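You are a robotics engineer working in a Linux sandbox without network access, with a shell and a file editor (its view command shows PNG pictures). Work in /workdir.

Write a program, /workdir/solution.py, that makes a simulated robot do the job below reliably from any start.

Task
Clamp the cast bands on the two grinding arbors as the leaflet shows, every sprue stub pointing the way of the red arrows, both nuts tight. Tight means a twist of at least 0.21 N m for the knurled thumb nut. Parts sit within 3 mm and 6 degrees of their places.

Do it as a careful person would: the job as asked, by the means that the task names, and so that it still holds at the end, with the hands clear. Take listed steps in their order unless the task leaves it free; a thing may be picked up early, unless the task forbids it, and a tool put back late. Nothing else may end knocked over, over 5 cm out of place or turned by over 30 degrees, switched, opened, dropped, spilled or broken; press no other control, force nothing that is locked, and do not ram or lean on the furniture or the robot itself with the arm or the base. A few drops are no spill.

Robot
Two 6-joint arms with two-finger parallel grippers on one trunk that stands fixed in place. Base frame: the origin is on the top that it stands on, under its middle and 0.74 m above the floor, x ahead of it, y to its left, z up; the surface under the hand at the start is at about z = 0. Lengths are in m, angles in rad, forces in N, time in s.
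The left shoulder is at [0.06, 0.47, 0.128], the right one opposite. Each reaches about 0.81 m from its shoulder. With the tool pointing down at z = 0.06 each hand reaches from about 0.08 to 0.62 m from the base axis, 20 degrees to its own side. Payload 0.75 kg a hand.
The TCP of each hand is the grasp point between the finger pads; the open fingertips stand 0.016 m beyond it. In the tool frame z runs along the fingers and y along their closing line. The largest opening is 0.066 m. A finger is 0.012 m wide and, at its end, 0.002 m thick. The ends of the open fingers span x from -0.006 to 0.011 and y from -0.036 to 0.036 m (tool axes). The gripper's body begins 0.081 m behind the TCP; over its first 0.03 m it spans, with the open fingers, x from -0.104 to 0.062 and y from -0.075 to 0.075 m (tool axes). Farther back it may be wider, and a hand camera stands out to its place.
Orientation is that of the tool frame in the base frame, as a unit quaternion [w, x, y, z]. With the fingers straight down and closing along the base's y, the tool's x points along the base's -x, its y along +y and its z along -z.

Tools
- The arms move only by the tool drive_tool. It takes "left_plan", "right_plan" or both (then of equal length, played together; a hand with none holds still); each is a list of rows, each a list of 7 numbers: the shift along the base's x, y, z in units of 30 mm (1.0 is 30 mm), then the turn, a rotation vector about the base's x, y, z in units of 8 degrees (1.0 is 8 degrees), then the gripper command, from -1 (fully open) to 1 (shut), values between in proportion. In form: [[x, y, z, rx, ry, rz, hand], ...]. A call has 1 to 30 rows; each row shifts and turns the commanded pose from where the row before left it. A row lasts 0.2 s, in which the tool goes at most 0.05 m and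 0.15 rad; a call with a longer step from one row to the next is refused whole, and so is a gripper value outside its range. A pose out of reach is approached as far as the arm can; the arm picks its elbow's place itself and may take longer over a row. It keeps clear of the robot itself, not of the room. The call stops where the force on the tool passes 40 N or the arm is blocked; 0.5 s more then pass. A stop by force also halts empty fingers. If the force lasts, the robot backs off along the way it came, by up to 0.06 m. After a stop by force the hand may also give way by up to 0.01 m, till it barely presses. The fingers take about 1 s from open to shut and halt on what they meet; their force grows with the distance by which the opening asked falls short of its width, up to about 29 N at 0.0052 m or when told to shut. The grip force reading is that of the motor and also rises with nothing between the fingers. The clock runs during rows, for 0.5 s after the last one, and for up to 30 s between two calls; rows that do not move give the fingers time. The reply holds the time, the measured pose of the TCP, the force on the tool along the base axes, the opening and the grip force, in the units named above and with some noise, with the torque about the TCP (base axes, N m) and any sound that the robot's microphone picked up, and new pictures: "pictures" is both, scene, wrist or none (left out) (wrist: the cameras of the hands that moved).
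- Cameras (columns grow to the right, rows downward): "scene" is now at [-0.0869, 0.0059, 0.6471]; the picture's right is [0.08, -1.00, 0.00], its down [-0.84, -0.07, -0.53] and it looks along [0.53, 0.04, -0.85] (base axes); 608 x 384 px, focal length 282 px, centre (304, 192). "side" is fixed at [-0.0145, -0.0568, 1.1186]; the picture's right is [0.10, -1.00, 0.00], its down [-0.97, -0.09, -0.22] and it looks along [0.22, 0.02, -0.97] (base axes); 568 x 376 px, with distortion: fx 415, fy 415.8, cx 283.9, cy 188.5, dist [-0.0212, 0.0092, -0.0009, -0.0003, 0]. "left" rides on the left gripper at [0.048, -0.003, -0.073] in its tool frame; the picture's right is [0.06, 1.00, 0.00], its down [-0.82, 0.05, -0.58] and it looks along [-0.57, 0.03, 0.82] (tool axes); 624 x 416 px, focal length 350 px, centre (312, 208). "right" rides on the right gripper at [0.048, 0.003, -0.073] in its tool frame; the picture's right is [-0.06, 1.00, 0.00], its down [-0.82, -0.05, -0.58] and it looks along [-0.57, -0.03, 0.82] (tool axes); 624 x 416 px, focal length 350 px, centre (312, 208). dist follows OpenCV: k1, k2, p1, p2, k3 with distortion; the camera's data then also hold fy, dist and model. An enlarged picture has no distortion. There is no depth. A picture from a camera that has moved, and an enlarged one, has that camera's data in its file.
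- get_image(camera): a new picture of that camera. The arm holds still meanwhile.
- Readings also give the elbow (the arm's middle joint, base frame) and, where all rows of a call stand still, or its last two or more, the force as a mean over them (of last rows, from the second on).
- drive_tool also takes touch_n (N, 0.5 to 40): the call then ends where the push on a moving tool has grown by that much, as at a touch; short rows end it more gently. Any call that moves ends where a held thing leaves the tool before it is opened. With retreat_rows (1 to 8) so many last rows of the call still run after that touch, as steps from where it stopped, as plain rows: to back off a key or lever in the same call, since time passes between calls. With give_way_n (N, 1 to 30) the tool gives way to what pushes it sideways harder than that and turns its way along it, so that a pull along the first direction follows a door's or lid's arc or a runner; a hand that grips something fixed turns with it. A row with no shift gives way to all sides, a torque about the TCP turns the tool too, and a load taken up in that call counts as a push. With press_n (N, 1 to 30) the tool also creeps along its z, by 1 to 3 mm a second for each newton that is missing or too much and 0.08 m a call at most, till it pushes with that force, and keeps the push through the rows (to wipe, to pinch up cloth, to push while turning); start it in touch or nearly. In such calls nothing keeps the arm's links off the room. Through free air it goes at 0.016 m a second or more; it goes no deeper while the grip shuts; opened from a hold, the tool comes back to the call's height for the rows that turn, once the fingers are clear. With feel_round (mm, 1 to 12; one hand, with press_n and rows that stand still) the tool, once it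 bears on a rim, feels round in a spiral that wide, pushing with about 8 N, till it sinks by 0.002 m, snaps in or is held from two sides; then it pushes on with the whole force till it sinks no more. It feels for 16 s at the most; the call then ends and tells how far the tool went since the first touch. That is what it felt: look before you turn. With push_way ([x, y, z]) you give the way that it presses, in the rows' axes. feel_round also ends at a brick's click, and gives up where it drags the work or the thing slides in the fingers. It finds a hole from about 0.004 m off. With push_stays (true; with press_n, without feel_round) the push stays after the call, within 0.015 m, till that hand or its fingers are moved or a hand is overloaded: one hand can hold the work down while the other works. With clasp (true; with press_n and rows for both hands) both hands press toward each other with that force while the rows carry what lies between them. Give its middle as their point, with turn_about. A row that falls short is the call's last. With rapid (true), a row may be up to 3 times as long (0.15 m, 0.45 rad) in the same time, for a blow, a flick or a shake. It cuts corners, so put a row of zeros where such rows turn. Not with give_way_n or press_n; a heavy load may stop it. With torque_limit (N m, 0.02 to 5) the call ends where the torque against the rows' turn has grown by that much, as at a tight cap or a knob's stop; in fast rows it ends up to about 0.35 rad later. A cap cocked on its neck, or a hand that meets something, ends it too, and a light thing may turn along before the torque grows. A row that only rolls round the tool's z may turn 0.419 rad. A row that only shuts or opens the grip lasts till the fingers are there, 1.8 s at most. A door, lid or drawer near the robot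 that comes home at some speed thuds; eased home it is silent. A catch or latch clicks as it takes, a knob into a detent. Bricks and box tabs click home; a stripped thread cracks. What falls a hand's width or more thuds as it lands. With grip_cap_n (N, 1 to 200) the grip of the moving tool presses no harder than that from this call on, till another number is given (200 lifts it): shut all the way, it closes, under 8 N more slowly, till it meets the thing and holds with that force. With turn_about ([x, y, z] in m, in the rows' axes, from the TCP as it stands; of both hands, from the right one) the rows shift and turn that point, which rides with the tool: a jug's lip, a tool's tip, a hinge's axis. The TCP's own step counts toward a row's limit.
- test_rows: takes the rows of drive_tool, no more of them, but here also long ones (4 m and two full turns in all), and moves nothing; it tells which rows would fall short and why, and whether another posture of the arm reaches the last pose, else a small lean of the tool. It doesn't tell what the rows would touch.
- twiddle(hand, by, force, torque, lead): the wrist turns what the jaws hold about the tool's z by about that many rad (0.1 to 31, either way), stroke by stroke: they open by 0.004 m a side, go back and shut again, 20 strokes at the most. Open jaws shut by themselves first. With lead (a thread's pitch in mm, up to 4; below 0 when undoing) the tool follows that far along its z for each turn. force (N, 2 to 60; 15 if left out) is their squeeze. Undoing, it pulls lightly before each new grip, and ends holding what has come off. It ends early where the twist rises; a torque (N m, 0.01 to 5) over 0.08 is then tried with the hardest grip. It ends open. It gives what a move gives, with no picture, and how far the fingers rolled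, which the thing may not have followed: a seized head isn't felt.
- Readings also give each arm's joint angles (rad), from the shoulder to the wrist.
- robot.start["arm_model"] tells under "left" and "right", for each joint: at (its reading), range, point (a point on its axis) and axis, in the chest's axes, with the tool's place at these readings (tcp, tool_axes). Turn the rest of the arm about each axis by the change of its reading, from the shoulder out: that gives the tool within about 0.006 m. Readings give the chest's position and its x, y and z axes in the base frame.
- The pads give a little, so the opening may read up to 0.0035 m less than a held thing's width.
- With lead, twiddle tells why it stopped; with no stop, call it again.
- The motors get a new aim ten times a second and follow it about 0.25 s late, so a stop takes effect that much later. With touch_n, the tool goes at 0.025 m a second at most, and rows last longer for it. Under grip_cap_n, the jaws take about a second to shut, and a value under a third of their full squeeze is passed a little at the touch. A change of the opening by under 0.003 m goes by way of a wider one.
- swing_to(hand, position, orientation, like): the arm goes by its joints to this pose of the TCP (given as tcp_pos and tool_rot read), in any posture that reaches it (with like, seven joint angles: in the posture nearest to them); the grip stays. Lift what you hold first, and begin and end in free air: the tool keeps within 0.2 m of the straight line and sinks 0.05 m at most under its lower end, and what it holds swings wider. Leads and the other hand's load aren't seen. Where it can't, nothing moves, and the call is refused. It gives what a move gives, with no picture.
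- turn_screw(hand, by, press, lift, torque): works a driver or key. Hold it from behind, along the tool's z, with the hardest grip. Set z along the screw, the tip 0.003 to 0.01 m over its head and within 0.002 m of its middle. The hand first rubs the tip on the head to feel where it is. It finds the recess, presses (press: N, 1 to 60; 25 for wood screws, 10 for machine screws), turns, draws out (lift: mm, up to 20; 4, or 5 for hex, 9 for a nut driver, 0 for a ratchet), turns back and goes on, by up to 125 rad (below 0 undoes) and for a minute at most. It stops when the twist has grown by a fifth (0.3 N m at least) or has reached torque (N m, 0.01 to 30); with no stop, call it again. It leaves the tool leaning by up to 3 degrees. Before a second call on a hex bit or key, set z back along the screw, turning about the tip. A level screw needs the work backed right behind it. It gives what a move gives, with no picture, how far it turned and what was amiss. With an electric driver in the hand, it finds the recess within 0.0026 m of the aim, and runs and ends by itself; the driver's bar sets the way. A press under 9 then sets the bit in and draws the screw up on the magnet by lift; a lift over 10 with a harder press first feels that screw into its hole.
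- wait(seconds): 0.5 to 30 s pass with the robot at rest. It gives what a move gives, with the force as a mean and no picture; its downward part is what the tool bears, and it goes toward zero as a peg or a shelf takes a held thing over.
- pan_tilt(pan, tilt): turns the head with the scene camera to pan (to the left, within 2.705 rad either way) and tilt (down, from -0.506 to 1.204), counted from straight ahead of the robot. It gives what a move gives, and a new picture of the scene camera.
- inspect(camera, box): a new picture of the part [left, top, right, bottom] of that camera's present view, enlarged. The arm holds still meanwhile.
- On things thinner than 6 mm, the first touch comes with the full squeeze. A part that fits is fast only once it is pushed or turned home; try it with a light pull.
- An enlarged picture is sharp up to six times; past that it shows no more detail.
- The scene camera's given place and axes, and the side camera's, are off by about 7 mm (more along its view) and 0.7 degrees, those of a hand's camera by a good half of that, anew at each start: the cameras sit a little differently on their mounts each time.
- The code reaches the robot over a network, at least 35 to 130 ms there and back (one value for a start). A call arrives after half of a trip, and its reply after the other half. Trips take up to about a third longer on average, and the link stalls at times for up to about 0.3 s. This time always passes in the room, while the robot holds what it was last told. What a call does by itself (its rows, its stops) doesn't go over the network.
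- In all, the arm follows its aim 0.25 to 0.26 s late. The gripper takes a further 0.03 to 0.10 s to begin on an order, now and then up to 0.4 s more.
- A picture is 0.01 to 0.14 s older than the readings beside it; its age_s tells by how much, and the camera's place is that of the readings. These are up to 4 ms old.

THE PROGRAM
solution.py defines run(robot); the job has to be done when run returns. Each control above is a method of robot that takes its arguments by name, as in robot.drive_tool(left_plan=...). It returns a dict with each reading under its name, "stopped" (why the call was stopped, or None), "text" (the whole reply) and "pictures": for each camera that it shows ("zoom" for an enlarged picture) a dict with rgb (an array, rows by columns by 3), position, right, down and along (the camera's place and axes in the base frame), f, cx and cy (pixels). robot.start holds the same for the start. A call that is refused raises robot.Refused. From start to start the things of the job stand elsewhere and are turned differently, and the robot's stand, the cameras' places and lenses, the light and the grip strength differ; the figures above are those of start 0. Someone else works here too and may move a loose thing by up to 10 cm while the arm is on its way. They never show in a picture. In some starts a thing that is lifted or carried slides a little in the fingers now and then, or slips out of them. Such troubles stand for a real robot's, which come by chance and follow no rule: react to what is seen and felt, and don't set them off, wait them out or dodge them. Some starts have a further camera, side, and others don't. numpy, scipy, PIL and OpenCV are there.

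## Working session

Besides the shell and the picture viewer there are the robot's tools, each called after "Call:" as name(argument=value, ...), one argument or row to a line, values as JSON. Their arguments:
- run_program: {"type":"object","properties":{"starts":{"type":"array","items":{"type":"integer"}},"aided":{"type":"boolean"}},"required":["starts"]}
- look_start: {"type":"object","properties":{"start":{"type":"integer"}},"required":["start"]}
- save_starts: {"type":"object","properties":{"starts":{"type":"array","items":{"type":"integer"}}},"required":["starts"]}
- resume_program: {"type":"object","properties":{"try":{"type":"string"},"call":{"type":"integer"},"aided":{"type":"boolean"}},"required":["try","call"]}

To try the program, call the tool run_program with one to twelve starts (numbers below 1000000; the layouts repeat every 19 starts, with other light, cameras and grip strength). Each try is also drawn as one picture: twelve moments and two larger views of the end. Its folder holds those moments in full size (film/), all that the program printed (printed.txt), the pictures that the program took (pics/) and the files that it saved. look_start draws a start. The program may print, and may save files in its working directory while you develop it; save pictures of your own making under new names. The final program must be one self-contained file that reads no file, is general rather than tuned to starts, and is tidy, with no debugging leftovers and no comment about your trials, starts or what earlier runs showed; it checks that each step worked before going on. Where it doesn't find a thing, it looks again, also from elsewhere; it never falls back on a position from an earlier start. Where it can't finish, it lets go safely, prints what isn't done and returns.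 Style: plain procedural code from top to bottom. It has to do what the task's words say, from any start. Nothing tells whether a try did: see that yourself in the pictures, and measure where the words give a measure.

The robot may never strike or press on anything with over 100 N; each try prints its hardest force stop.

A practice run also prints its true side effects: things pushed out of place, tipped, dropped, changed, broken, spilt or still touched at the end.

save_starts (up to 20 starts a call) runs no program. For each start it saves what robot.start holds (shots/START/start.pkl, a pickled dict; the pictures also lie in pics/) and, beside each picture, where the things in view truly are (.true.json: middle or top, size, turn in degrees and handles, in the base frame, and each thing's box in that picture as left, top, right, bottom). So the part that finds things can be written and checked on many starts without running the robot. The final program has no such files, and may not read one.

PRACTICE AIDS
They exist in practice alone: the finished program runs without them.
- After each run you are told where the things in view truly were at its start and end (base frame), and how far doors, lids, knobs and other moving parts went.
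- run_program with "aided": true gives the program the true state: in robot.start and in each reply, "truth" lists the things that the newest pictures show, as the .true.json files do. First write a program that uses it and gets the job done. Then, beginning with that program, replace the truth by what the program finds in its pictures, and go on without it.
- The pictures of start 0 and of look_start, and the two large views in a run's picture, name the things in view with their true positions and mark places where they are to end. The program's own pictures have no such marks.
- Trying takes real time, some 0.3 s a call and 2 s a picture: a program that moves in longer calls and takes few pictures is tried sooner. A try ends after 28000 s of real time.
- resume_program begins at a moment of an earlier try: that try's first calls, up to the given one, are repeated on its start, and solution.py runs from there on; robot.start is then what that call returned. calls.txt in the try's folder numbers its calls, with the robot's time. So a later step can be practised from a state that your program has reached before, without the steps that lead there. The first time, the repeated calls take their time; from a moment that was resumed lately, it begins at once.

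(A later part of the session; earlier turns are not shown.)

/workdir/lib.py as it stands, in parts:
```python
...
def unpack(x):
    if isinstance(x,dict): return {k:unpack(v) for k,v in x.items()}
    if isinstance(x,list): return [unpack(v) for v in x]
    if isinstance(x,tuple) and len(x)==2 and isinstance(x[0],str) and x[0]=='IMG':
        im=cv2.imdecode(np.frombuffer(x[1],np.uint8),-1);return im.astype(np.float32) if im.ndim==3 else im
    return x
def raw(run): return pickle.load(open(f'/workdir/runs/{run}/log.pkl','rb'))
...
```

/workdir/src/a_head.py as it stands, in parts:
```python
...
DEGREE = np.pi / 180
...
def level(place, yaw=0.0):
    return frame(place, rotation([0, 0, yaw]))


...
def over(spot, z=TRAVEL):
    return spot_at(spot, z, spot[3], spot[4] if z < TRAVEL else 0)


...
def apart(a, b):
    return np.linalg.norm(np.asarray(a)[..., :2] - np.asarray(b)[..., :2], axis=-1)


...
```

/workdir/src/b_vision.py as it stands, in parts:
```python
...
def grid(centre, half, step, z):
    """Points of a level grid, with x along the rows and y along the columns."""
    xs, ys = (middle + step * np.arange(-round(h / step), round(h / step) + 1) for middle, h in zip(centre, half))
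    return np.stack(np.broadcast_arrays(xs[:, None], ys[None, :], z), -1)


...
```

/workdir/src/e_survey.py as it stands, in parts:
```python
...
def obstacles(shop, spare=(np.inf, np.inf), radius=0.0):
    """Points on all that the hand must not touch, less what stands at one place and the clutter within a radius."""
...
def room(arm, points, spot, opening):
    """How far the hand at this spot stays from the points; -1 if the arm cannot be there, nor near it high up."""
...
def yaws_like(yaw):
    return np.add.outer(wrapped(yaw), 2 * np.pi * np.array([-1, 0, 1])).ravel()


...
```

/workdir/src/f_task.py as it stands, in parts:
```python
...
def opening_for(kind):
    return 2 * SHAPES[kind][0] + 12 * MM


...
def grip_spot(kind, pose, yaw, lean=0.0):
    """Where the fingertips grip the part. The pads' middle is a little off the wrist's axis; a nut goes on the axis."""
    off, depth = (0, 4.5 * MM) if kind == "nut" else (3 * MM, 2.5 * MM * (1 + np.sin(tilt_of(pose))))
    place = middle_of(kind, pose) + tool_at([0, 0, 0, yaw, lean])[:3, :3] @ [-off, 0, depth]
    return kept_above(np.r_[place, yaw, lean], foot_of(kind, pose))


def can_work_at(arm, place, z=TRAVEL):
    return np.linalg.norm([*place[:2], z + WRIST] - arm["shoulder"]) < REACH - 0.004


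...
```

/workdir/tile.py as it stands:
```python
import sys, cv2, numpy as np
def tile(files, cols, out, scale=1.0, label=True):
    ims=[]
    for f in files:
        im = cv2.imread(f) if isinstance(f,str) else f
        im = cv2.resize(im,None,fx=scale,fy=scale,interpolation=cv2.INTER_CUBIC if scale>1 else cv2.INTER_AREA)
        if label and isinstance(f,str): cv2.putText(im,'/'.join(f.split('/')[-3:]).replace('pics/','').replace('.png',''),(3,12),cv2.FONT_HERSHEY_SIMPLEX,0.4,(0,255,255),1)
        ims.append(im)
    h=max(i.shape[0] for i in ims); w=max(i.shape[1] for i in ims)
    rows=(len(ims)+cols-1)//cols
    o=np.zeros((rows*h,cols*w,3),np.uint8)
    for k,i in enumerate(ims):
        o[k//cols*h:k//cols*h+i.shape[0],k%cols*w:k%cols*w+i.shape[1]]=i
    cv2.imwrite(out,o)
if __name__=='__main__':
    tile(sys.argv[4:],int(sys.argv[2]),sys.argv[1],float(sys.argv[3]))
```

Call:
run_program(
  starts=[1000,1001,1002,1003,1004,1005,1006,1007,1008,1009],
)

```text
start 1000: the program ran to its end; ended at 805 s after 517 calls; force stops 0; side effects: none; picture: runs/031_start1000/film.png
truly, at the start (base frame, m): cast rose gold band middle [0.172, 0.248, 0.024], turned -80.0 degrees; blue spacer middle [0.144, 0.202, 0.024], turned 127.0 degrees; cast rose gold band middle [0.117, 0.157, 0.024], turned 74.0 degrees; small clamp collar middle [0.224, 0.219, 0.028], turned -55.0 degrees; cast yellow gold band middle [0.198, 0.172, 0.024], turned -2.0 degrees; black spacer middle [0.168, 0.125, 0.024], turned 151.0 degrees; cast yellow gold band middle [0.151, -0.159, 0.024], turned 84.0 degrees; black spacer middle [0.154, -0.216, 0.024], turned 31.0 degrees; cast yellow gold band middle [0.157, -0.273, 0.024], turned -122.0 degrees; blue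 spacer middle [0.21, -0.157, 0.024], turned -45.0 degrees; cast rose gold band middle [0.214, -0.214, 0.024], turned -98.0 degrees; large clamp collar middle [0.218, -0.266, 0.028], turned 109.0 degrees; orange bridge bar middle [0.276, -0.029, 0.018], turned -82.0 degrees; knurled thumb nut middle [0.28, -0.177, 0.008], turned -13.0 degrees; knurled thumb nut middle [0.094, -0.035, 0.008], turned 50.0 degrees; wooden rest middle [0.276, -0.029, 0.007], turned -82.0 degrees
truly, at the end (base frame, m): cast rose gold band middle [0.166, 0.007, 0.042], turned -179.0 degrees; blue spacer middle [0.168, -0.077, 0.048], turned 127.0 degrees; cast rose gold band middle [0.166, 0.007, 0.054], turned -180.0 degrees; small clamp collar middle [0.224, 0.22, 0.028], turned -55.0 degrees; cast yellow gold band middle [-0.006, 0.067, 0.003], turned -23.0 degrees; black spacer middle [0.168, 0.007, 0.035], turned 150.0 degrees; cast yellow gold band middle [0.166, -0.077, 0.042], turned 180.0 degrees; black spacer middle [0.168, 0.007, 0.048], turned 36.0 degrees; cast yellow gold band middle [0.166, -0.077, 0.029], turned -180.0 degrees; blue spacer middle [0.168, -0.077, 0.035], turned -44.0 degrees; cast rose gold band middle [0.166, 0.007, 0.029], turned 180.0 degrees; large clamp collar middle [0.218, -0.267, 0.028], turned 109.0 degrees; orange bridge bar middle [0.276, -0.029, 0.018], turned -82.0 degrees; knurled thumb nut middle [0.28, -0.177, 0.008], turned -13.0 degrees; knurled thumb nut middle [0.094, -0.035, 0.008], turned 50.0 degrees; right ring board middle [0.184, -0.214, 0.012], turned -86.0 degrees
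Stopped: no yellow band was found. Not done: yellow band, small collar, large collar, bar, nut, nut.

start 1001: the program ran to its end; ended at 928 s after 629 calls; force stops 0; side effects: none; picture: runs/031_start1001/film.png
truly, at the start (base frame, m): cast rose gold band middle [0.255, 0.195, 0.024], turned -45.0 degrees; blue spacer middle [0.258, 0.142, 0.024], turned 162.0 degrees; cast rose gold band middle [0.262, 0.089, 0.024], turned 109.0 degrees; small clamp collar middle [0.313, 0.202, 0.028], turned -20.0 degrees; cast yellow gold band middle [0.319, 0.148, 0.024], turned 33.0 degrees; black spacer middle [0.323, 0.092, 0.024], turned -174.0 degrees; cast yellow gold band middle [0.173, -0.246, 0.024], turned 104.0 degrees; black spacer middle [0.197, -0.298, 0.024], turned 51.0 degrees; cast yellow gold band middle [0.219, -0.35, 0.024], turned -102.0 degrees; blue spacer middle [0.229, -0.223, 0.024], turned -25.0 degrees; cast rose gold band middle [0.252, -0.276, 0.024], turned -78.0 degrees; large clamp collar middle [0.274, -0.324, 0.028], turned 129.0 degrees; orange bridge bar middle [0.363, -0.081, 0.018], turned -101.0 degrees; knurled thumb nut middle [0.422, -0.183, 0.008], turned -73.0 degrees; knurled thumb nut middle [0.37, -0.302, 0.008], turned -144.0 degrees; left ring board middle [0.288, 0.144, 0.012], turned -85.0 degrees
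truly, at the end (base frame, m): cast rose gold band middle [0.266, 0.007, 0.029], turned 180.0 degrees; blue spacer middle [0.268, -0.077, 0.035], turned -143.0 degrees; cast rose gold band middle [0.266, 0.007, 0.041], turned 179.0 degrees; small clamp collar middle [0.268, 0.007, 0.064], turned -17.0 degrees; cast yellow gold band middle [0.266, -0.077, 0.029], turned -180.0 degrees; black spacer middle [0.268, 0.007, 0.048], turned -179.0 degrees; cast yellow gold band middle [0.266, -0.077, 0.054], turned -180.0 degrees; black spacer middle [0.268, 0.007, 0.035], turned 81.0 degrees; cast yellow gold band middle [0.266, -0.077, 0.041], turned -180.0 degrees; blue spacer middle [0.268, -0.077, 0.048], turned -3.0 degrees; cast rose gold band middle [0.266, 0.007, 0.054], turned -180.0 degrees; large clamp collar middle [0.268, -0.077, 0.064], turned 130.0 degrees; orange bridge bar middle [0.267, -0.035, 0.075], turned -90.0 degrees; knurled thumb nut middle [0.268, -0.077, 0.087], turned -175.0 degrees; knurled thumb nut middle [0.268, 0.007, 0.087], turned 35.0 degrees; right ring board middle [0.224, -0.286, 0.012], turned -66.0 degrees
The left nut is tight: 0.32 N m.
The right nut is tight: 0.38 N m.

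start 1002: the program ran to its end; ended at 911 s after 624 calls; force stops 0; side effects: none; picture: runs/031_start1002/film.png
truly, at the start (base frame, m): cast rose gold band middle [0.193, 0.2, 0.024], turned -23.0 degrees; blue spacer middle [0.216, 0.151, 0.024], turned -176.0 degrees; cast rose gold band middle [0.239, 0.104, 0.024], turned 131.0 degrees; small clamp collar middle [0.244, 0.227, 0.028], turned 2.0 degrees; cast yellow gold band middle [0.27, 0.18, 0.024], turned 55.0 degrees; black spacer middle [0.294, 0.129, 0.024], turned -152.0 degrees; cast yellow gold band middle [0.169, -0.208, 0.024], turned 88.0 degrees; black spacer middle [0.176, -0.264, 0.024], turned 35.0 degrees; cast yellow gold band middle [0.182, -0.321, 0.024], turned -118.0 degrees; blue spacer middle [0.228, -0.202, 0.024], turned -41.0 degrees; cast rose gold band middle [0.235, -0.258, 0.024], turned -94.0 degrees; large clamp collar middle [0.243, -0.311, 0.028], turned 113.0 degrees; orange bridge bar middle [0.249, -0.063, 0.018], turned -67.0 degrees; knurled thumb nut middle [0.062, 0.128, 0.008], turned 172.0 degrees; knurled thumb nut middle [0.316, -0.257, 0.008], turned 126.0 degrees; leaflet middle [0.47, -0.03, 0.133], turned -89.0 degrees
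truly, at the end (base frame, m): cast rose gold band middle [0.166, 0.007, 0.029], turned 179.0 degrees; blue spacer middle [0.168, -0.077, 0.035], turned -156.0 degrees; cast rose gold band middle [0.166, 0.007, 0.054], turned -180.0 degrees; small clamp collar middle [0.168, 0.007, 0.064], turned 1.0 degrees; cast yellow gold band middle [0.166, -0.077, 0.029], turned -180.0 degrees; black spacer middle [0.168, 0.007, 0.035], turned -112.0 degrees; cast yellow gold band middle [0.166, -0.077, 0.041], turned 179.0 degrees; black spacer middle [0.168, 0.007, 0.048], turned 71.0 degrees; cast yellow gold band middle [0.166, -0.077, 0.054], turned -179.0 degrees; blue spacer middle [0.168, -0.077, 0.048], turned -40.0 degrees; cast rose gold band middle [0.166, 0.007, 0.041], turned 180.0 degrees; large clamp collar middle [0.168, -0.077, 0.064], turned 110.0 degrees; orange bridge bar middle [0.167, -0.035, 0.075], turned -90.0 degrees; knurled thumb nut middle [0.168, 0.007, 0.087], turned -30.0 degrees; knurled thumb nut middle [0.168, -0.077, 0.087], turned 106.0 degrees; right ring board middle [0.205, -0.261, 0.012], turned -82.0 degrees
The left nut is tight: 0.34 N m.
The right nut is tight: 0.34 N m.

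start 1003: the program ran to its end; ended at 864 s after 606 calls; force stops 0; side effects: none; picture: runs/031_start1003/film.png
truly, at the start (base frame, m): cast rose gold band middle [0.105, 0.231, 0.024], turned -18.0 degrees; blue spacer middle [0.132, 0.185, 0.024], turned -171.0 degrees; cast rose gold band middle [0.16, 0.14, 0.024], turned 136.0 degrees; small clamp collar middle [0.155, 0.264, 0.028], turned 7.0 degrees; cast yellow gold band middle [0.184, 0.218, 0.024], turned 60.0 degrees; black spacer middle [0.212, 0.17, 0.024], turned -147.0 degrees; cast yellow gold band middle [0.093, -0.141, 0.024], turned 81.0 degrees; black spacer middle [0.093, -0.198, 0.024], turned 28.0 degrees; cast yellow gold band middle [0.093, -0.255, 0.024], turned -125.0 degrees; blue spacer middle [0.153, -0.142, 0.024], turned -48.0 degrees; cast rose gold band middle [0.153, -0.199, 0.024], turned -101.0 degrees; large clamp collar middle [0.154, -0.252, 0.028], turned 106.0 degrees; orange bridge bar middle [0.307, 0.041, 0.018], turned -88.0 degrees; knurled thumb nut middle [0.319, -0.073, 0.008], turned -159.0 degrees; knurled thumb nut middle [0.273, -0.191, 0.008], turned -46.0 degrees; leaflet middle [0.458, -0.086, 0.133], turned -88.0 degrees
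truly, at the end (base frame, m): cast rose gold band middle [0.166, 0.057, 0.042], turned 179.0 degrees; blue spacer middle [0.168, -0.027, 0.035], turned -150.0 degrees; cast rose gold band middle [0.166, 0.057, 0.054], turned -179.0 degrees; small clamp collar middle [0.168, 0.057, 0.064], turned 9.0 degrees; cast yellow gold band middle [0.166, -0.027, 0.029], turned -179.0 degrees; black spacer middle [0.168, 0.057, 0.035], turned -143.0 degrees; cast yellow gold band middle [0.166, -0.027, 0.041], turned -180.0 degrees; black spacer middle [0.168, 0.057, 0.048], turned 19.0 degrees; cast yellow gold band middle [0.166, -0.027, 0.054], turned -178.0 degrees; blue spacer middle [0.168, -0.027, 0.048], turned -48.0 degrees; cast rose gold band middle [0.166, 0.057, 0.029], turned -179.0 degrees; large clamp collar middle [0.168, -0.027, 0.064], turned 110.0 degrees; orange bridge bar middle [0.168, 0.015, 0.075], turned -89.0 degrees; knurled thumb nut middle [0.168, -0.027, 0.087], turned 132.0 degrees; knurled thumb nut middle [0.168, 0.057, 0.087], turned 123.0 degrees; left ring board middle [0.159, 0.202, 0.012], turned -57.0 degrees
The left nut is tight: 0.32 N m.
The right nut is tight: 0.32 N m.

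start 1004: the program ran to its end; ended at 1046 s after 678 calls; force stops 0; side effects: none; picture: runs/031_start1004/film.png
truly, at the start (base frame, m): cast rose gold band middle [0.043, 0.214, 0.024], turned -37.0 degrees; blue spacer middle [0.054, 0.162, 0.024], turned 170.0 degrees; cast rose gold band middle [0.066, 0.11, 0.024], turned 117.0 degrees; small clamp collar middle [0.1, 0.229, 0.028], turned -12.0 degrees; cast yellow gold band middle [0.114, 0.177, 0.024], turned 41.0 degrees; black spacer middle [0.126, 0.122, 0.024], turned -166.0 degrees; cast yellow gold band middle [0.121, -0.216, 0.024], turned 90.0 degrees; black spacer middle [0.13, -0.272, 0.024], turned 37.0 degrees; cast yellow gold band middle [0.138, -0.328, 0.024], turned -116.0 degrees; blue spacer middle [0.18, -0.208, 0.024], turned -39.0 degrees; cast rose gold band middle [0.189, -0.264, 0.024], turned -92.0 degrees; large clamp collar middle [0.198, -0.316, 0.028], turned 115.0 degrees; orange bridge bar middle [0.286, 0.053, 0.018], turned -92.0 degrees; knurled thumb nut middle [0.244, 0.284, 0.008], turned -12.0 degrees; knurled thumb nut middle [0.244, -0.1, 0.008], turned -82.0 degrees; leaflet middle [0.469, -0.002, 0.133], turned -91.0 degrees
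truly, at the end (base frame, m): cast rose gold band middle [0.166, 0.007, 0.029], turned 180.0 degrees; blue spacer middle [0.168, -0.077, 0.048], turned -159.0 degrees; cast rose gold band middle [0.166, 0.007, 0.054], turned 179.0 degrees; small clamp collar middle [0.168, 0.007, 0.064], turned -11.0 degrees; cast yellow gold band middle [0.166, -0.077, 0.029], turned 179.0 degrees; black spacer middle [0.168, 0.007, 0.048], turned -165.0 degrees; cast yellow gold band middle [0.166, -0.077, 0.054], turned -180.0 degrees; black spacer middle [0.168, 0.007, 0.035], turned 76.0 degrees; cast yellow gold band middle [0.166, -0.077, 0.041], turned -180.0 degrees; blue spacer middle [0.168, -0.077, 0.035], turned 1.0 degrees; cast rose gold band middle [0.166, 0.007, 0.042], turned 179.0 degrees; large clamp collar middle [0.168, -0.077, 0.064], turned 115.0 degrees; orange bridge bar middle [0.169, -0.035, 0.075], turned -90.0 degrees; knurled thumb nut middle [0.168, -0.077, 0.087], turned 0.0 degrees; knurled thumb nut middle [0.168, 0.007, 0.087], turned 166.0 degrees; right ring board middle [0.159, -0.267, 0.012], turned -81.0 degrees
The left nut is tight: 0.33 N m.
The right nut is tight: 0.35 N m.

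start 1005: the program ran to its end; ended at 1033 s after 666 calls; force stops 0; side effects: none; picture: runs/031_start1005/film.png
truly, at the start (base frame, m): cast rose gold band middle [0.163, 0.212, 0.024], turned -56.0 degrees; blue spacer middle [0.156, 0.159, 0.024], turned 151.0 degrees; cast rose gold band middle [0.15, 0.107, 0.024], turned 98.0 degrees; small clamp collar middle [0.222, 0.207, 0.028], turned -31.0 degrees; cast yellow gold band middle [0.218, 0.153, 0.024], turned 22.0 degrees; black spacer middle [0.21, 0.098, 0.024], turned 175.0 degrees; cast yellow gold band middle [0.284, -0.171, 0.024], turned 80.0 degrees; black spacer middle [0.284, -0.228, 0.024], turned 27.0 degrees; cast yellow gold band middle [0.283, -0.285, 0.024], turned -126.0 degrees; blue spacer middle [0.344, -0.173, 0.024], turned -49.0 degrees; cast rose gold band middle [0.344, -0.23, 0.024], turned -102.0 degrees; large clamp collar middle [0.345, -0.283, 0.028], turned 105.0 degrees; orange bridge bar middle [0.351, -0.059, 0.018], turned -89.0 degrees; knurled thumb nut middle [0.409, 0.135, 0.008], turned -101.0 degrees; knurled thumb nut middle [0.201, -0.345, 0.008], turned 174.0 degrees; left ring board middle [0.186, 0.156, 0.012], turned -96.0 degrees
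truly, at the end (base frame, m): cast rose gold band middle [0.266, 0.007, 0.029], turned -180.0 degrees; blue spacer middle [0.268, -0.077, 0.048], turned -147.0 degrees; cast rose gold band middle [0.266, 0.007, 0.054], turned -179.0 degrees; small clamp collar middle [0.268, 0.007, 0.064], turned -38.0 degrees; cast yellow gold band middle [0.266, -0.077, 0.041], turned 180.0 degrees; black spacer middle [0.268, 0.007, 0.035], turned -145.0 degrees; cast yellow gold band middle [0.266, -0.077, 0.054], turned -180.0 degrees; black spacer middle [0.268, 0.007, 0.048], turned 59.0 degrees; cast yellow gold band middle [0.266, -0.077, 0.029], turned -179.0 degrees; blue spacer middle [0.268, -0.077, 0.035], turned -59.0 degrees; cast rose gold band middle [0.266, 0.007, 0.042], turned 180.0 degrees; large clamp collar middle [0.268, -0.077, 0.064], turned 108.0 degrees; orange bridge bar middle [0.268, -0.035, 0.075], turned -90.0 degrees; knurled thumb nut middle [0.268, -0.077, 0.087], turned 54.0 degrees; knurled thumb nut middle [0.268, 0.007, 0.087], turned 155.0 degrees; right ring board middle [0.314, -0.229, 0.012], turned -90.0 degrees
The left nut is tight: 0.31 N m.
The right nut is tight: 0.31 N m.

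start 1006: the program ran to its end; ended at 900 s after 624 calls; force stops 0; side effects: none; picture: runs/031_start1006/film.png
truly, at the start (base frame, m): cast rose gold band middle [0.115, 0.288, 0.024], turned -54.0 degrees; blue spacer middle [0.11, 0.235, 0.024], turned 153.0 degrees; cast rose gold band middle [0.105, 0.182, 0.024], turned 100.0 degrees; small clamp collar middle [0.173, 0.285, 0.028], turned -29.0 degrees; cast yellow gold band middle [0.171, 0.231, 0.024], turned 24.0 degrees; black spacer middle [0.165, 0.176, 0.024], turned 177.0 degrees; cast yellow gold band middle [0.073, -0.163, 0.024], turned 83.0 degrees; black spacer middle [0.076, -0.22, 0.024], turned 30.0 degrees; cast yellow gold band middle [0.078, -0.277, 0.024], turned -123.0 degrees; blue spacer middle [0.132, -0.162, 0.024], turned -46.0 degrees; cast rose gold band middle [0.135, -0.219, 0.024], turned -99.0 degrees; large clamp collar middle [0.139, -0.271, 0.028], turned 108.0 degrees; orange bridge bar middle [0.226, 0.057, 0.018], turned -102.0 degrees; knurled thumb nut middle [-0.049, 0.227, 0.008], turned 160.0 degrees; knurled thumb nut middle [0.233, 0.229, 0.008], turned 109.0 degrees; leaflet middle [0.423, 0.021, 0.133], turned -87.0 degrees
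truly, at the end (base frame, m): cast rose gold band middle [0.116, 0.057, 0.053], turned -180.0 degrees; blue spacer middle [0.118, -0.027, 0.036], turned 151.0 degrees; cast rose gold band middle [0.116, 0.057, 0.041], turned -180.0 degrees; small clamp collar middle [0.118, 0.057, 0.063], turned -32.0 degrees; cast yellow gold band middle [0.116, -0.027, 0.042], turned 178.0 degrees; black spacer middle [0.118, 0.057, 0.035], turned -144.0 degrees; cast yellow gold band middle [0.116, -0.027, 0.029], turned -178.0 degrees; black spacer middle [0.118, 0.057, 0.047], turned 30.0 degrees; cast yellow gold band middle [0.116, -0.027, 0.054], turned -179.0 degrees; blue spacer middle [0.118, -0.027, 0.048], turned -23.0 degrees; cast rose gold band middle [0.116, 0.057, 0.029], turned 179.0 degrees; large clamp collar middle [0.118, -0.027, 0.064], turned 109.0 degrees; orange bridge bar middle [0.118, 0.015, 0.075], turned 90.0 degrees; knurled thumb nut middle [0.118, 0.057, 0.086], turned -119.0 degrees; knurled thumb nut middle [0.118, -0.027, 0.087], turned 142.0 degrees; left ring board middle [0.139, 0.234, 0.012], turned -94.0 degrees
The left nut is tight: 0.33 N m.
The right nut is tight: 0.42 N m.

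start 1007: the program ran to its end; ended at 1013 s after 712 calls; force stops 0; side effects: none; picture: runs/031_start1007/film.png
truly, at the start (base frame, m): cast rose gold band middle [0.169, 0.377, 0.024], turned -57.0 degrees; blue spacer middle [0.161, 0.324, 0.024], turned 150.0 degrees; cast rose gold band middle [0.154, 0.271, 0.024], turned 97.0 degrees; small clamp collar middle [0.227, 0.371, 0.028], turned -32.0 degrees; cast yellow gold band middle [0.222, 0.317, 0.024], turned 21.0 degrees; black spacer middle [0.213, 0.262, 0.024], turned 174.0 degrees; cast yellow gold band middle [0.267, -0.106, 0.024], turned 64.0 degrees; black spacer middle [0.25, -0.16, 0.024], turned 11.0 degrees; cast yellow gold band middle [0.233, -0.214, 0.024], turned -142.0 degrees; blue spacer middle [0.323, -0.124, 0.024], turned -65.0 degrees; cast rose gold band middle [0.307, -0.179, 0.024], turned -118.0 degrees; large clamp collar middle [0.292, -0.23, 0.028], turned 89.0 degrees; orange bridge bar middle [0.327, 0.179, 0.018], turned -91.0 degrees; knurled thumb nut middle [0.326, 0.052, 0.008], turned -29.0 degrees; knurled thumb nut middle [0.133, -0.158, 0.008], turned -95.0 degrees; left ring board middle [0.19, 0.32, 0.012], turned -97.0 degrees
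truly, at the end (base frame, m): cast rose gold band middle [0.216, 0.107, 0.054], turned 180.0 degrees; blue spacer middle [0.218, 0.023, 0.048], turned 151.0 degrees; cast rose gold band middle [0.216, 0.107, 0.042], turned -179.0 degrees; small clamp collar middle [0.218, 0.107, 0.064], turned -33.0 degrees; cast yellow gold band middle [0.216, 0.023, 0.029], turned -179.0 degrees; black spacer middle [0.218, 0.107, 0.035], turned 176.0 degrees; cast yellow gold band middle [0.216, 0.023, 0.054], turned 180.0 degrees; black spacer middle [0.218, 0.107, 0.048], turned -8.0 degrees; cast yellow gold band middle [0.216, 0.023, 0.041], turned -179.0 degrees; blue spacer middle [0.218, 0.023, 0.035], turned -68.0 degrees; cast rose gold band middle [0.216, 0.107, 0.029], turned -179.0 degrees; large clamp collar middle [0.218, 0.023, 0.064], turned 89.0 degrees; orange bridge bar middle [0.218, 0.065, 0.075], turned -89.0 degrees; knurled thumb nut middle [0.218, 0.023, 0.087], turned -80.0 degrees; knurled thumb nut middle [0.218, 0.107, 0.087], turned 93.0 degrees; left ring board middle [0.189, 0.321, 0.012], turned -97.0 degrees
The left nut is tight: 0.31 N m.
The right nut is tight: 0.36 N m.

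start 1008: the program ran to its end; ended at 1025 s after 744 calls; force stops 0; side effects: none; picture: runs/031_start1008/film.png
truly, at the start (base frame, m): cast rose gold band middle [0.128, 0.192, 0.024], turned -17.0 degrees; blue spacer middle [0.156, 0.146, 0.024], turned -170.0 degrees; cast rose gold band middle [0.185, 0.102, 0.024], turned 137.0 degrees; small clamp collar middle [0.176, 0.225, 0.028], turned 8.0 degrees; cast yellow gold band middle [0.207, 0.181, 0.024], turned 61.0 degrees; black spacer middle [0.237, 0.134, 0.024], turned -146.0 degrees; cast yellow gold band middle [0.312, -0.19, 0.024], turned 58.0 degrees; black spacer middle [0.29, -0.242, 0.024], turned 5.0 degrees; cast yellow gold band middle [0.268, -0.294, 0.024], turned -148.0 degrees; blue spacer middle [0.367, -0.214, 0.024], turned -71.0 degrees; cast rose gold band middle [0.345, -0.267, 0.024], turned -124.0 degrees; large clamp collar middle [0.325, -0.316, 0.028], turned 83.0 degrees; orange bridge bar middle [0.385, -0.035, 0.018], turned -99.0 degrees; knurled thumb nut middle [0.357, 0.168, 0.008], turned 74.0 degrees; knurled thumb nut middle [0.058, -0.237, 0.008], turned -17.0 degrees; wooden rest middle [0.385, -0.035, 0.007], turned -99.0 degrees
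truly, at the end (base frame, m): cast rose gold band middle [0.266, 0.007, 0.029], turned 180.0 degrees; blue spacer middle [0.268, -0.077, 0.048], turned -159.0 degrees; cast rose gold band middle [0.266, 0.007, 0.054], turned 180.0 degrees; small clamp collar middle [0.268, 0.007, 0.064], turned 6.0 degrees; cast yellow gold band middle [0.266, -0.077, 0.029], turned -180.0 degrees; black spacer middle [0.268, 0.007, 0.035], turned -144.0 degrees; cast yellow gold band middle [0.266, -0.077, 0.041], turned 179.0 degrees; black spacer middle [0.268, 0.007, 0.048], turned 5.0 degrees; cast yellow gold band middle [0.266, -0.077, 0.054], turned -179.0 degrees; blue spacer middle [0.268, -0.077, 0.035], turned -82.0 degrees; cast rose gold band middle [0.266, 0.007, 0.041], turned 180.0 degrees; large clamp collar middle [0.268, -0.077, 0.064], turned 82.0 degrees; orange bridge bar middle [0.267, -0.036, 0.075], turned -90.0 degrees; knurled thumb nut middle [0.268, -0.077, 0.087], turned 59.0 degrees; knurled thumb nut middle [0.268, 0.007, 0.087], turned 140.0 degrees; right ring board middle [0.317, -0.254, 0.012], turned -112.0 degrees
The left nut is tight: 0.31 N m.
The right nut is tight: 0.30 N m.

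start 1009: the program ran to its end; ended at 1048 s after 733 calls; force stops 0; side effects: none; picture: runs/031_start1009/film.png
truly, at the start (base frame, m): cast rose gold band middle [0.21, 0.319, 0.024], turned -39.0 degrees; blue spacer middle [0.219, 0.266, 0.024], turned 168.0 degrees; cast rose gold band middle [0.229, 0.214, 0.024], turned 115.0 degrees; small clamp collar middle [0.267, 0.332, 0.028], turned -14.0 degrees; cast yellow gold band middle [0.279, 0.279, 0.024], turned 39.0 degrees; black spacer middle [0.289, 0.224, 0.024], turned -168.0 degrees; cast yellow gold band middle [0.181, -0.117, 0.024], turned 66.0 degrees; black spacer middle [0.166, -0.173, 0.024], turned 13.0 degrees; cast yellow gold band middle [0.151, -0.227, 0.024], turned -140.0 degrees; blue spacer middle [0.238, -0.134, 0.024], turned -63.0 degrees; cast rose gold band middle [0.224, -0.189, 0.024], turned -116.0 degrees; large clamp collar middle [0.211, -0.241, 0.028], turned 91.0 degrees; orange bridge bar middle [0.37, 0.033, 0.018], turned -63.0 degrees; knurled thumb nut middle [0.323, -0.141, 0.008], turned 83.0 degrees; knurled thumb nut middle [0.399, -0.11, 0.008], turned -93.0 degrees; wooden rest middle [0.37, 0.033, 0.007], turned -63.0 degrees
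truly, at the end (base frame, m): cast rose gold band middle [0.266, 0.107, 0.029], turned 180.0 degrees; blue spacer middle [0.268, 0.023, 0.035], turned -151.0 degrees; cast rose gold band middle [0.266, 0.107, 0.041], turned 180.0 degrees; small clamp collar middle [0.268, 0.107, 0.064], turned -14.0 degrees; cast yellow gold band middle [0.266, 0.023, 0.029], turned 179.0 degrees; black spacer middle [0.268, 0.107, 0.035], turned -168.0 degrees; cast yellow gold band middle [0.266, 0.023, 0.041], turned -180.0 degrees; black spacer middle [0.268, 0.107, 0.048], turned 20.0 degrees; cast yellow gold band middle [0.266, 0.023, 0.054], turned -180.0 degrees; blue spacer middle [0.268, 0.023, 0.048], turned -73.0 degrees; cast rose gold band middle [0.266, 0.107, 0.054], turned -180.0 degrees; large clamp collar middle [0.268, 0.023, 0.064], turned 91.0 degrees; orange bridge bar middle [0.267, 0.066, 0.075], turned -90.0 degrees; knurled thumb nut middle [0.268, 0.023, 0.087], turned 171.0 degrees; knurled thumb nut middle [0.268, 0.107, 0.087], turned 9.0 degrees; left ring board middle [0.248, 0.273, 0.012], turned -79.0 degrees
The left nut is tight: 0.41 N m.
The right nut is tight: 0.35 N m.
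```

```bash
cd /workdir; md5sum solution.py; R=runs/031_start1000; ls $R; ls $R/pics | grep png | tail -90 | tr '\n' ' '; echo; awk '{print $1,$2,$4}' $R/calls.txt | sed -n '255,420p' | awk '{printf "%s:%s:%s ", $1,$2,substr($3,1,5)}'
```

```text
51785714fb4d0154fe3d12ee555a83ad  solution.py
calls.txt
film
film.png
pics
printed.txt
solution.py
393_left.png 395_left.png 397_left.png 401_left.png 403_left.png 405_left.png 409_right.png 411_right.png 413_right.png 417_right.png 419_right.png 421_right.png 426_scene.png 427_zoom.png 428_zoom.png 429_zoom.png 430_zoom.png 431_zoom.png 432_zoom.png 433_scene.png 434_zoom.png 435_zoom.png 436_zoom.png 437_zoom.png 438_zoom.png 439_zoom.png 442_left.png 444_left.png 446_left.png 449_left.png 452_left.png 454_left.png 458_right.png 460_right.png 462_right.png 465_right.png 468_right.png 470_right.png 473_scene.png 474_zoom.png 475_zoom.png 476_zoom.png 477_zoom.png 478_zoom.png 479_zoom.png 480_scene.png 481_zoom.png 482_zoom.png 483_zoom.png 484_zoom.png 485_zoom.png 486_zoom.png 489_left.png 491_left.png 493_left.png 496_left.png 498_left.png 501_left.png 505_right.png 507_right.png 509_right.png 512_right.png 514_right.png 516_right.png 522_scene.png 523_zoom.png 524_zoom.png 525_zoom.png 526_zoom.png 527_zoom.png 528_zoom.png 529_scene.png 530_zoom.png 531_zoom.png 532_zoom.png 533_zoom.png 534_zoom.png 535_zoom.png 538_left.png 540_left.png 542_left.png 545_left.png 547_left.png 549_left.png 554_right.png 556_right.png 558_right.png 561_right.png 563_right.png 565_right.png 
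255:373.8:drive 256:375.1:drive 257:376.8:drive 258:378.0:drive 259:378.1:inspe 260:380.8:drive 261:383.0:drive 262:383.8:swing 263:386.7:drive 264:386.8:inspe 265:388.0:test_ 266:388.1:test_ 267:389.7:drive 268:389.9:inspe 269:391.1:drive 270:392.5:drive 271:394.1:drive 272:395.7:drive 273:397.3:drive 274:399.1:drive 275:400.9:drive 276:402.9:drive 277:404.3:drive 278:406.3:drive 279:410.2:drive 280:411.0:swing 281:413.5:drive 282:416.9:drive 283:417.0:inspe 284:417.8:test_ 285:417.9:test_ 286:419.5:drive 287:419.6:inspe 288:421.3:drive 289:422.5:drive 290:423.5:drive 291:424.9:drive 292:426.5:drive 293:428.4:drive 294:430.5:drive 295:430.6:inspe 296:432.1:drive 297:433.1:drive 298:435.1:drive 299:436.9:drive 300:438.1:drive 301:439.4:drive 302:441.1:drive 303:442.2:drive 304:442.4:inspe 305:446.0:drive 306:446.9:swing 307:450.1:drive 308:450.2:inspe 309:450.4:test_ 310:450.5:test_ 311:454.5:drive 312:456.1:drive 313:456.2:inspe 314:457.5:drive 315:458.7:drive 316:460.5:drive 317:462.1:drive 318:463.9:drive 319:467.8:drive 320:467.9:inspe 321:469.3:drive 322:471.5:drive 323:473.3:drive 324:474.3:drive 325:475.7:drive 326:477.3:drive 327:478.5:drive 328:478.6:inspe 329:480.7:drive 330:483.5:drive 331:484.3:swing 332:485.3:drive 333:486.1:swing 334:486.3:get_i 335:486.4:inspe 336:487.2:inspe 337:488.0:inspe 338:488.9:inspe 339:489.8:inspe 340:490.8:inspe 341:491.9:get_i 342:492.0:inspe 343:493.0:inspe 344:494.0:inspe 345:495.1:inspe 346:496.0:inspe 347:497.0:inspe 348:500.9:drive 349:502.9:drive 350:503.0:get_i 351:509.0:drive 352:509.1:get_i 353:512.7:drive 354:512.8:get_i 355:515.4:drive 356:520.4:drive 357:520.5:get_i 358:524.0:drive 359:524.1:get_i 360:526.8:drive 361:526.9:get_i 362:531.4:drive 363:532.3:swing 364:535.7:drive 365:535.8:get_i 366:541.7:drive 367:541.8:get_i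 368:545.2:drive 369:545.3:get_i 370:547.8:drive 371:552.9:drive 372:553.0:get_i 373:556.5:drive 374:556.5:get_i 375:559.2:drive 376:559.3:get_i 377:563.8:drive 378:564.6:swing 379:565.7:drive 380:566.5:swing 381:566.5:get_i 382:566.7:inspe 383:567.7:inspe 384:568.7:inspe 385:569.7:inspe 386:570.6:inspe 387:571.7:inspe 388:572.8:get_i 389:572.9:inspe 390:573.9:inspe 391:574.9:inspe 392:575.9:inspe 393:576.9:inspe 394:578.0:inspe 395:581.8:drive 396:583.8:drive 397:583.9:get_i 398:589.9:drive 399:590.0:get_i 400:593.6:drive 401:593.7:get_i 402:596.2:drive 403:601.3:drive 404:601.4:get_i 405:604.9:drive 406:605.0:get_i 407:607.6:drive 408:607.7:get_i 409:612.2:drive 410:613.0:swing 411:616.5:drive 412:616.6:get_i 413:622.5:drive 414:622.6:get_i 415:626.0:drive 416:626.1:get_i 417:628.7:drive 418:633.8:drive 419:633.9:get_i 420:637.4:drive 
```

```bash
cd /workdir; rm -f v/*.png; P=runs/031_start1000/pics; ls $P | grep png | sed -n '48,82p' | tr '\n' ' '; python3 tile.py v/a.png 2 1.0 $P/522_scene.png $P/526_zoom.png $P/527_zoom.png $P/545_left.png $P/547_left.png $P/549_left.png
```

```text
166_zoom.png 176_zoom.png 186_zoom.png 191_zoom.png 195_zoom.png 203_zoom.png 213_zoom.png 217_zoom.png 223_zoom.png 231_zoom.png 244_zoom.png 250_zoom.png 255_zoom.png 263_zoom.png 271_zoom.png 273_zoom.png 278_zoom.png 288_zoom.png 297_zoom.png 302_zoom.png 306_zoom.png 323_zoom.png 327_zoom.png 335_zoom.png 345_zoom.png 349_zoom.png 354_zoom.png 362_zoom.png 370_zoom.png 377_scene.png 378_zoom.png 379_zoom.png 380_zoom.png 381_zoom.png 382_zoom.png 
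```

View /workdir/v/a.png

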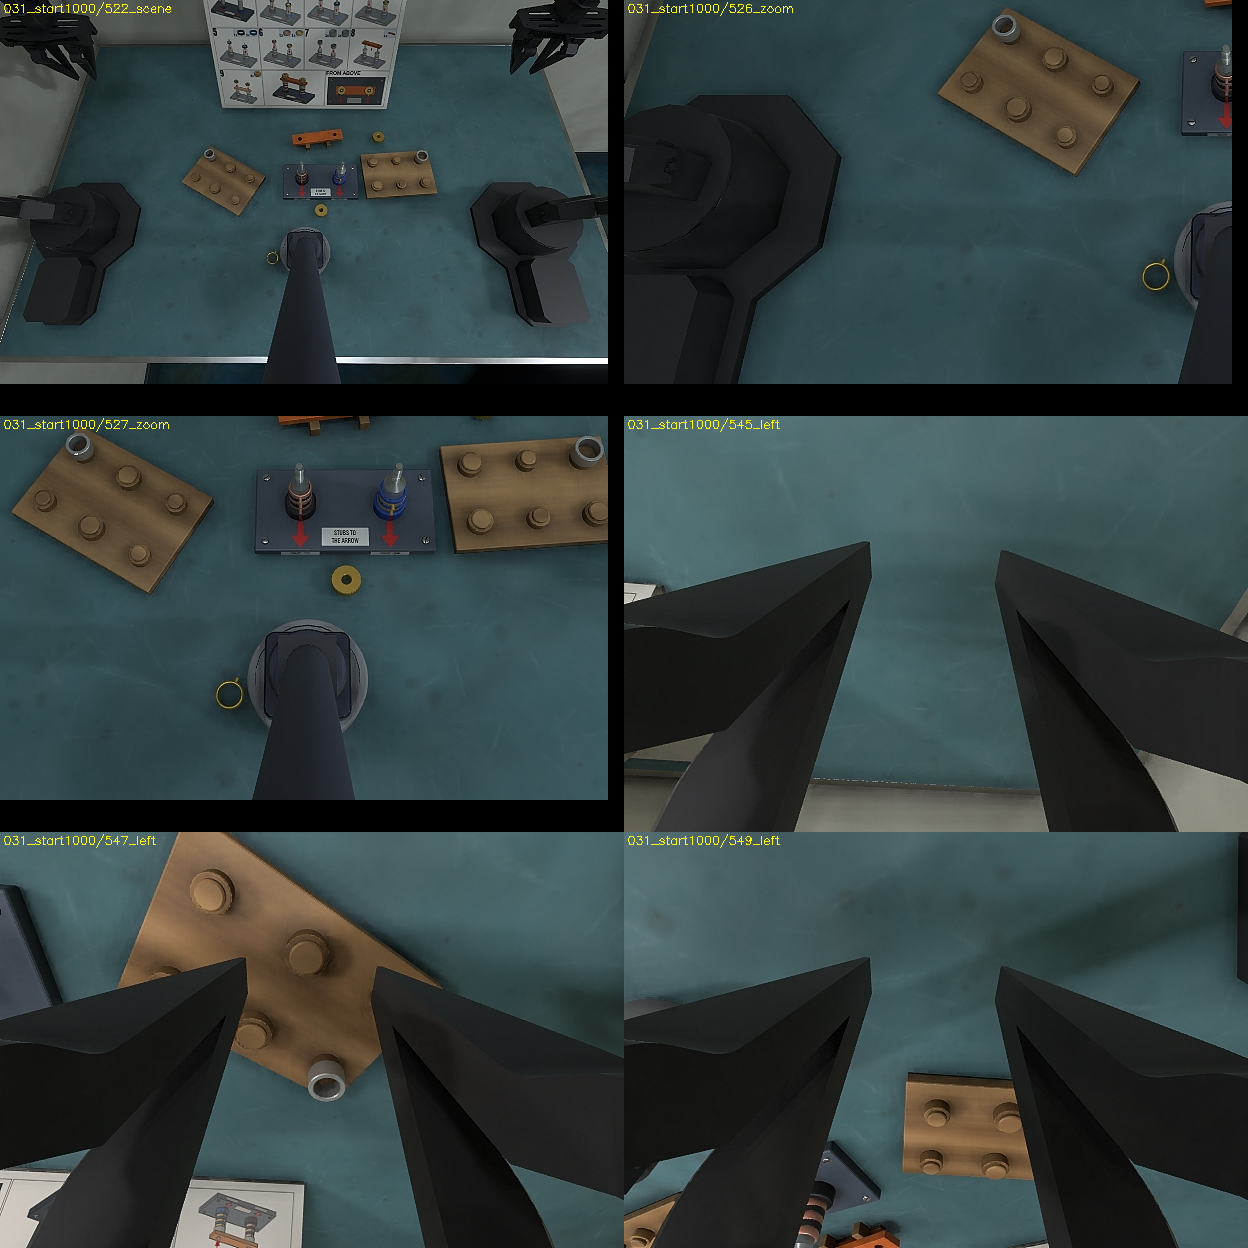

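```bash
cd /workdir; R=runs/031_start1000; P=$R/pics; ls $P | grep png | sed -n '1,50p' | tr '\n' ' '; echo; awk '{print $1,$2,$4}' $R/calls.txt | sed -n '45,200p' | awk '{printf "%s:%s:%s ", $1,$2,substr($3,1,5)}'
```

```text
000_left.png 000_right.png 000_scene.png 000_side.png 003_scene.png 004_zoom.png 005_scene.png 006_zoom.png 007_zoom.png 008_zoom.png 009_zoom.png 010_zoom.png 011_zoom.png 015_left.png 017_left.png 020_left.png 022_left.png 025_left.png 027_left.png 030_left.png 037_right.png 039_right.png 042_right.png 045_right.png 047_right.png 049_right.png 052_right.png 055_zoom.png 061_zoom.png 069_zoom.png 080_zoom.png 087_zoom.png 092_zoom.png 111_zoom.png 117_zoom.png 123_scene.png 124_zoom.png 125_zoom.png 126_zoom.png 127_zoom.png 128_zoom.png 129_zoom.png 132_zoom.png 139_zoom.png 147_zoom.png 157_zoom.png 162_zoom.png 166_zoom.png 176_zoom.png 186_zoom.png 
45:69.9:test_ 46:70.0:test_ 47:73.3:drive 48:74.9:drive 49:75.0:inspe 50:76.3:drive 51:77.7:drive 52:79.0:drive 53:80.7:drive 54:82.3:drive 55:85.5:drive 56:85.6:inspe 57:87.0:drive 58:89.0:drive 59:90.0:drive 60:91.8:drive 61:93.7:drive 62:95.0:drive 63:96.8:drive 64:98.0:drive 65:98.1:inspe 66:100.8:drive 67:103.0:drive 68:103.9:swing 69:106.7:drive 70:106.8:inspe 71:107.3:test_ 72:107.4:test_ 73:108.8:drive 74:110.4:drive 75:110.5:inspe 76:111.8:drive 77:113.0:drive 78:114.5:drive 79:116.1:drive 80:117.8:drive 81:119.7:drive 82:121.5:drive 83:123.5:drive 84:124.9:drive 85:126.9:drive 86:130.7:drive 87:131.5:swing 88:134.0:drive 89:137.4:drive 90:137.5:inspe 91:137.8:test_ 92:137.9:test_ 93:143.5:drive 94:145.2:drive 95:145.3:inspe 96:147.4:drive 97:153.1:drive 98:155.3:drive 99:156.1:swing 100:156.2:get_i 101:156.3:inspe 102:157.8:inspe 103:159.1:inspe 104:160.7:inspe 105:162.1:inspe 106:163.5:inspe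 107:167.9:drive 108:168.0:inspe 109:168.3:test_ 110:168.5:test_ 111:175.2:drive 112:176.6:drive 113:178.2:drive 114:178.3:inspe 115:179.6:drive 116:180.8:drive 117:182.2:drive 118:183.8:drive 119:185.4:drive 120:188.0:drive 121:188.1:inspe 122:189.6:drive 123:190.6:drive 124:192.6:drive 125:194.4:drive 126:196.2:drive 127:197.6:drive 128:199.4:drive 129:205.1:drive 130:205.2:inspe 131:208.9:drive 132:209.7:swing 133:213.0:drive 134:213.1:inspe 135:214.1:test_ 136:214.2:test_ 137:215.8:drive 138:215.9:inspe 139:217.7:drive 140:218.9:drive 141:219.9:drive 142:220.9:drive 143:222.2:drive 144:223.8:drive 145:225.7:drive 146:227.5:drive 147:227.6:inspe 148:229.0:drive 149:230.0:drive 150:232.0:drive 151:233.8:drive 152:235.5:drive 153:236.9:drive 154:238.7:drive 155:239.9:drive 156:240.0:inspe 157:242.1:drive 158:244.9:drive 159:245.7:swing 160:248.6:drive 161:248.7:inspe 162:249.0:test_ 163:249.1:test_ 164:250.7:drive 165:250.8:inspe 166:252.1:drive 167:253.2:drive 168:254.8:drive 169:256.4:drive 170:258.2:drive 171:259.7:drive 172:259.8:inspe 173:261.2:drive 174:262.2:drive 175:264.2:drive 176:266.0:drive 177:267.6:drive 178:269.0:drive 179:270.8:drive 180:272.0:drive 181:272.1:inspe 182:275.8:drive 183:276.6:swing 184:279.3:drive 185:279.4:inspe 186:279.6:test_ 187:279.8:test_ 188:283.4:drive 189:285.0:drive 190:285.1:inspe 191:286.4:drive 192:287.6:drive 193:288.6:drive 194:290.0:drive 195:291.6:drive 196:293.1:drive 197:296.8:drive 198:296.9:inspe 199:298.3:drive 200:299.3:drive 
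```

```bash
cd /workdir; rm -f v/*.png; P=runs/031_start1000/pics; python3 tile.py v/a.png 3 0.7 $P/087_zoom.png $P/092_zoom.png $P/111_zoom.png $P/117_zoom.png $P/123_scene.png $P/128_zoom.png
```

```text
(no output)
```

View /workdir/v/a.png

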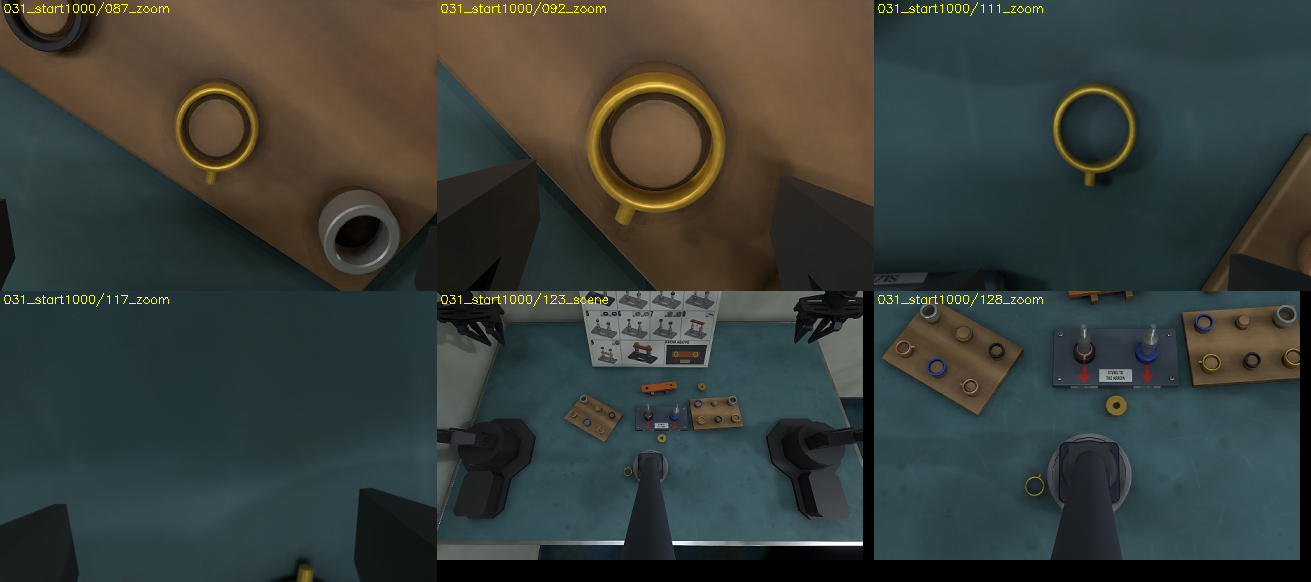

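```bash
cd /workdir; nproc; cat > fp4.py <<'E'
from lib import *
import os,sys
from multiprocessing import Pool
runs={}
for r in sorted(glob.glob('runs/030_*')+glob.glob('runs/029_*')+glob.glob('runs/023_*')+glob.glob('runs/027_*')):
    n=os.path.basename(r); runs.setdefault(int(n.split('start')[1])%19,n)
ys=np.arange(-180,180,20)*DEGREE
def job(k):
    L=raw(runs[k]); shop=unpack([v for t,v in L if t=='shop'][0]['shop']); arms=[v['arm'] for t,v in L if t=='cal0']
    points = obstacles(shop); low=points[points[:,2]<0.13]
    out=[]
    for p in grid([0.22, 0], (0.18, 0.12), 0.008, 0).reshape(-1, 3):
        if not all(can_work_at(a,p,0.02) for a in arms): continue
        gap=apart(low,p).min()
        if gap<0.022: continue
        pts=points[(points[:,2]>0.004)&(apart(points,p)<0.17)]
        free=[]
        for a in arms:
            def c(y):
                s=grip_spot('yellow band',level(p),y)
                return min(room(a,pts,o,opening_for('yellow band')) for o in (s,over(s,0.06),over(s)))
            free.append([max(c(y) for y in yaws_like(y0)) for y0 in ys])
        out.append((p,gap,np.array(free),all(can_work_at(a,p) for a in arms)))
    return k,shop['plate'][:2,3],out
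if __name__=='__main__':
    with Pool(4) as P: res=P.map(job,sorted(runs))
    pickle.dump(res,open('fp4.pkl','wb'))
    for k,pl,out in res:
        print(k,np.round(pl*1000))
        for name,ok in (('near lens',lambda o:o[3]),('wide lens',lambda o:True)):
            far=[o for o in out if ok(o) and apart(o[0],[0,0])>0.165]
            if not far: print('   none');continue
            o=max(far,key=lambda o:np.clip(o[2],0,0.01).sum(1).min())
            print('   ',name,np.round(o[0][:2]*1000),'gap %.0f'%(o[1]*1000),*[''.join('#' if c>0.008 else '+' if c>0.002 else '.' for c in f) for f in o[2]])
E
OMP_NUM_THREADS=1 OPENBLAS_NUM_THREADS=1 timeout 570 python3 fp4.py
```

```text
2
0 [224.  66.]
    near lens [156. -64.] gap 51 ###########..#.### ####.######..#####
    wide lens [140. -88.] gap 55 ##############.### ####.#############
1 [267. -30.]
    near lens [156. -56.] gap 67 ########..+###.### ####.###..+#######
    wide lens [140. -96.] gap 83 #########++###.### ####.####++#######
2 [272.  63.]
    near lens [164. -48.] gap 45 ########+#++##.### ####.###+#++######
    wide lens [140.  88.] gap 88 ##############.### ####.#############
3 [231.  12.]
    near lens [156. -72.] gap 30 ###+....+........# ###+....+........#
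    wide lens [140. -88.] gap 49 ##########..+#.### ####.#####..+#####
4 [257. -27.]
    near lens [156.  72.] gap 58 #######..#####.### ####.##..#########
    wide lens [140.  88.] gap 75 ##############.### ####.#############
5 [273. -31.]
    near lens [156.  72.] gap 69 #######+######.### ####.##+##########
    wide lens [140.  88.] gap 59 ##############.### ####.#############
6 [256.  18.]
    near lens [156.  72.] gap 56 ########..+###.### ####.###..+#######
    wide lens [148.  80.] gap 64 ########..####.### ####.###..########
7 [264. -35.]
    near lens [156. -64.] gap 63 ########..++##.### ####.###..++######
    wide lens [140. -96.] gap 79 #########+.###.### ####.####+.#######
8 [210.  16.]
   none
    wide lens [140. -96.] gap 37 ######++.#...#..++ ####.#++.#...#+.++
9 [162.  12.]
    near lens [244. -48.] gap 26 .++......+#+...... .++......+#+......
    wide lens [236. -80.] gap 36 +++..+#####++..... +++..+#####++.....
10 [275.  13.]
    near lens [156.  72.] gap 75 ########..####.### ####.###..########
    wide lens [140.  88.] gap 91 ##############.### ####.#############
11 [273. -32.]
    near lens [156. -72.] gap 48 ########...###.### ####.###...#######
    wide lens [140. -96.] gap 51 ##############.### ####.#############
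12 [171. -36.]
    near lens [332.   8.] gap 33 ##+..............+ ##+..............+
    wide lens [252.  72.] gap 45 #...#####+#####.## #....####+########
13 [271. -35.]
    near lens [156.  72.] gap 75 ##############.### ####.#############
    wide lens [140.  88.] gap 96 ##############.### ####.#############
14 [178. -17.]
    near lens [308.  16.] gap 45 #####+#+.+.####.++ ###.#+#+.+.#####++
    wide lens [292.  48.] gap 48 ..#############.## ..#.##############
15 [172.   9.]
    near lens [260. -40.] gap 44 ..#.++#+####.++.+. ..#.++#+####.++++.
    wide lens [268. -56.] gap 47 .##############.+. .##.############+.
16 [172. -34.]
    near lens [260. -40.] gap 42 ...#+##+++#####... ....+##+++#####+..
    wide lens [292. -56.] gap 45 ..####+#+#+####.#+ ..#.##+#+#+######+
17 [263. -33.]
    near lens [164.  24.] gap 55 ########..+###.### ####.###..+#######
    wide lens [140. -96.] gap 80 #########++###.### ####.####++#######
18 [116.  14.]
    near lens [220. -56.] gap 50 .#############.#+. .##.############+.
    wide lens [236. -80.] gap 74 ##############.#+# ###.############+#
```

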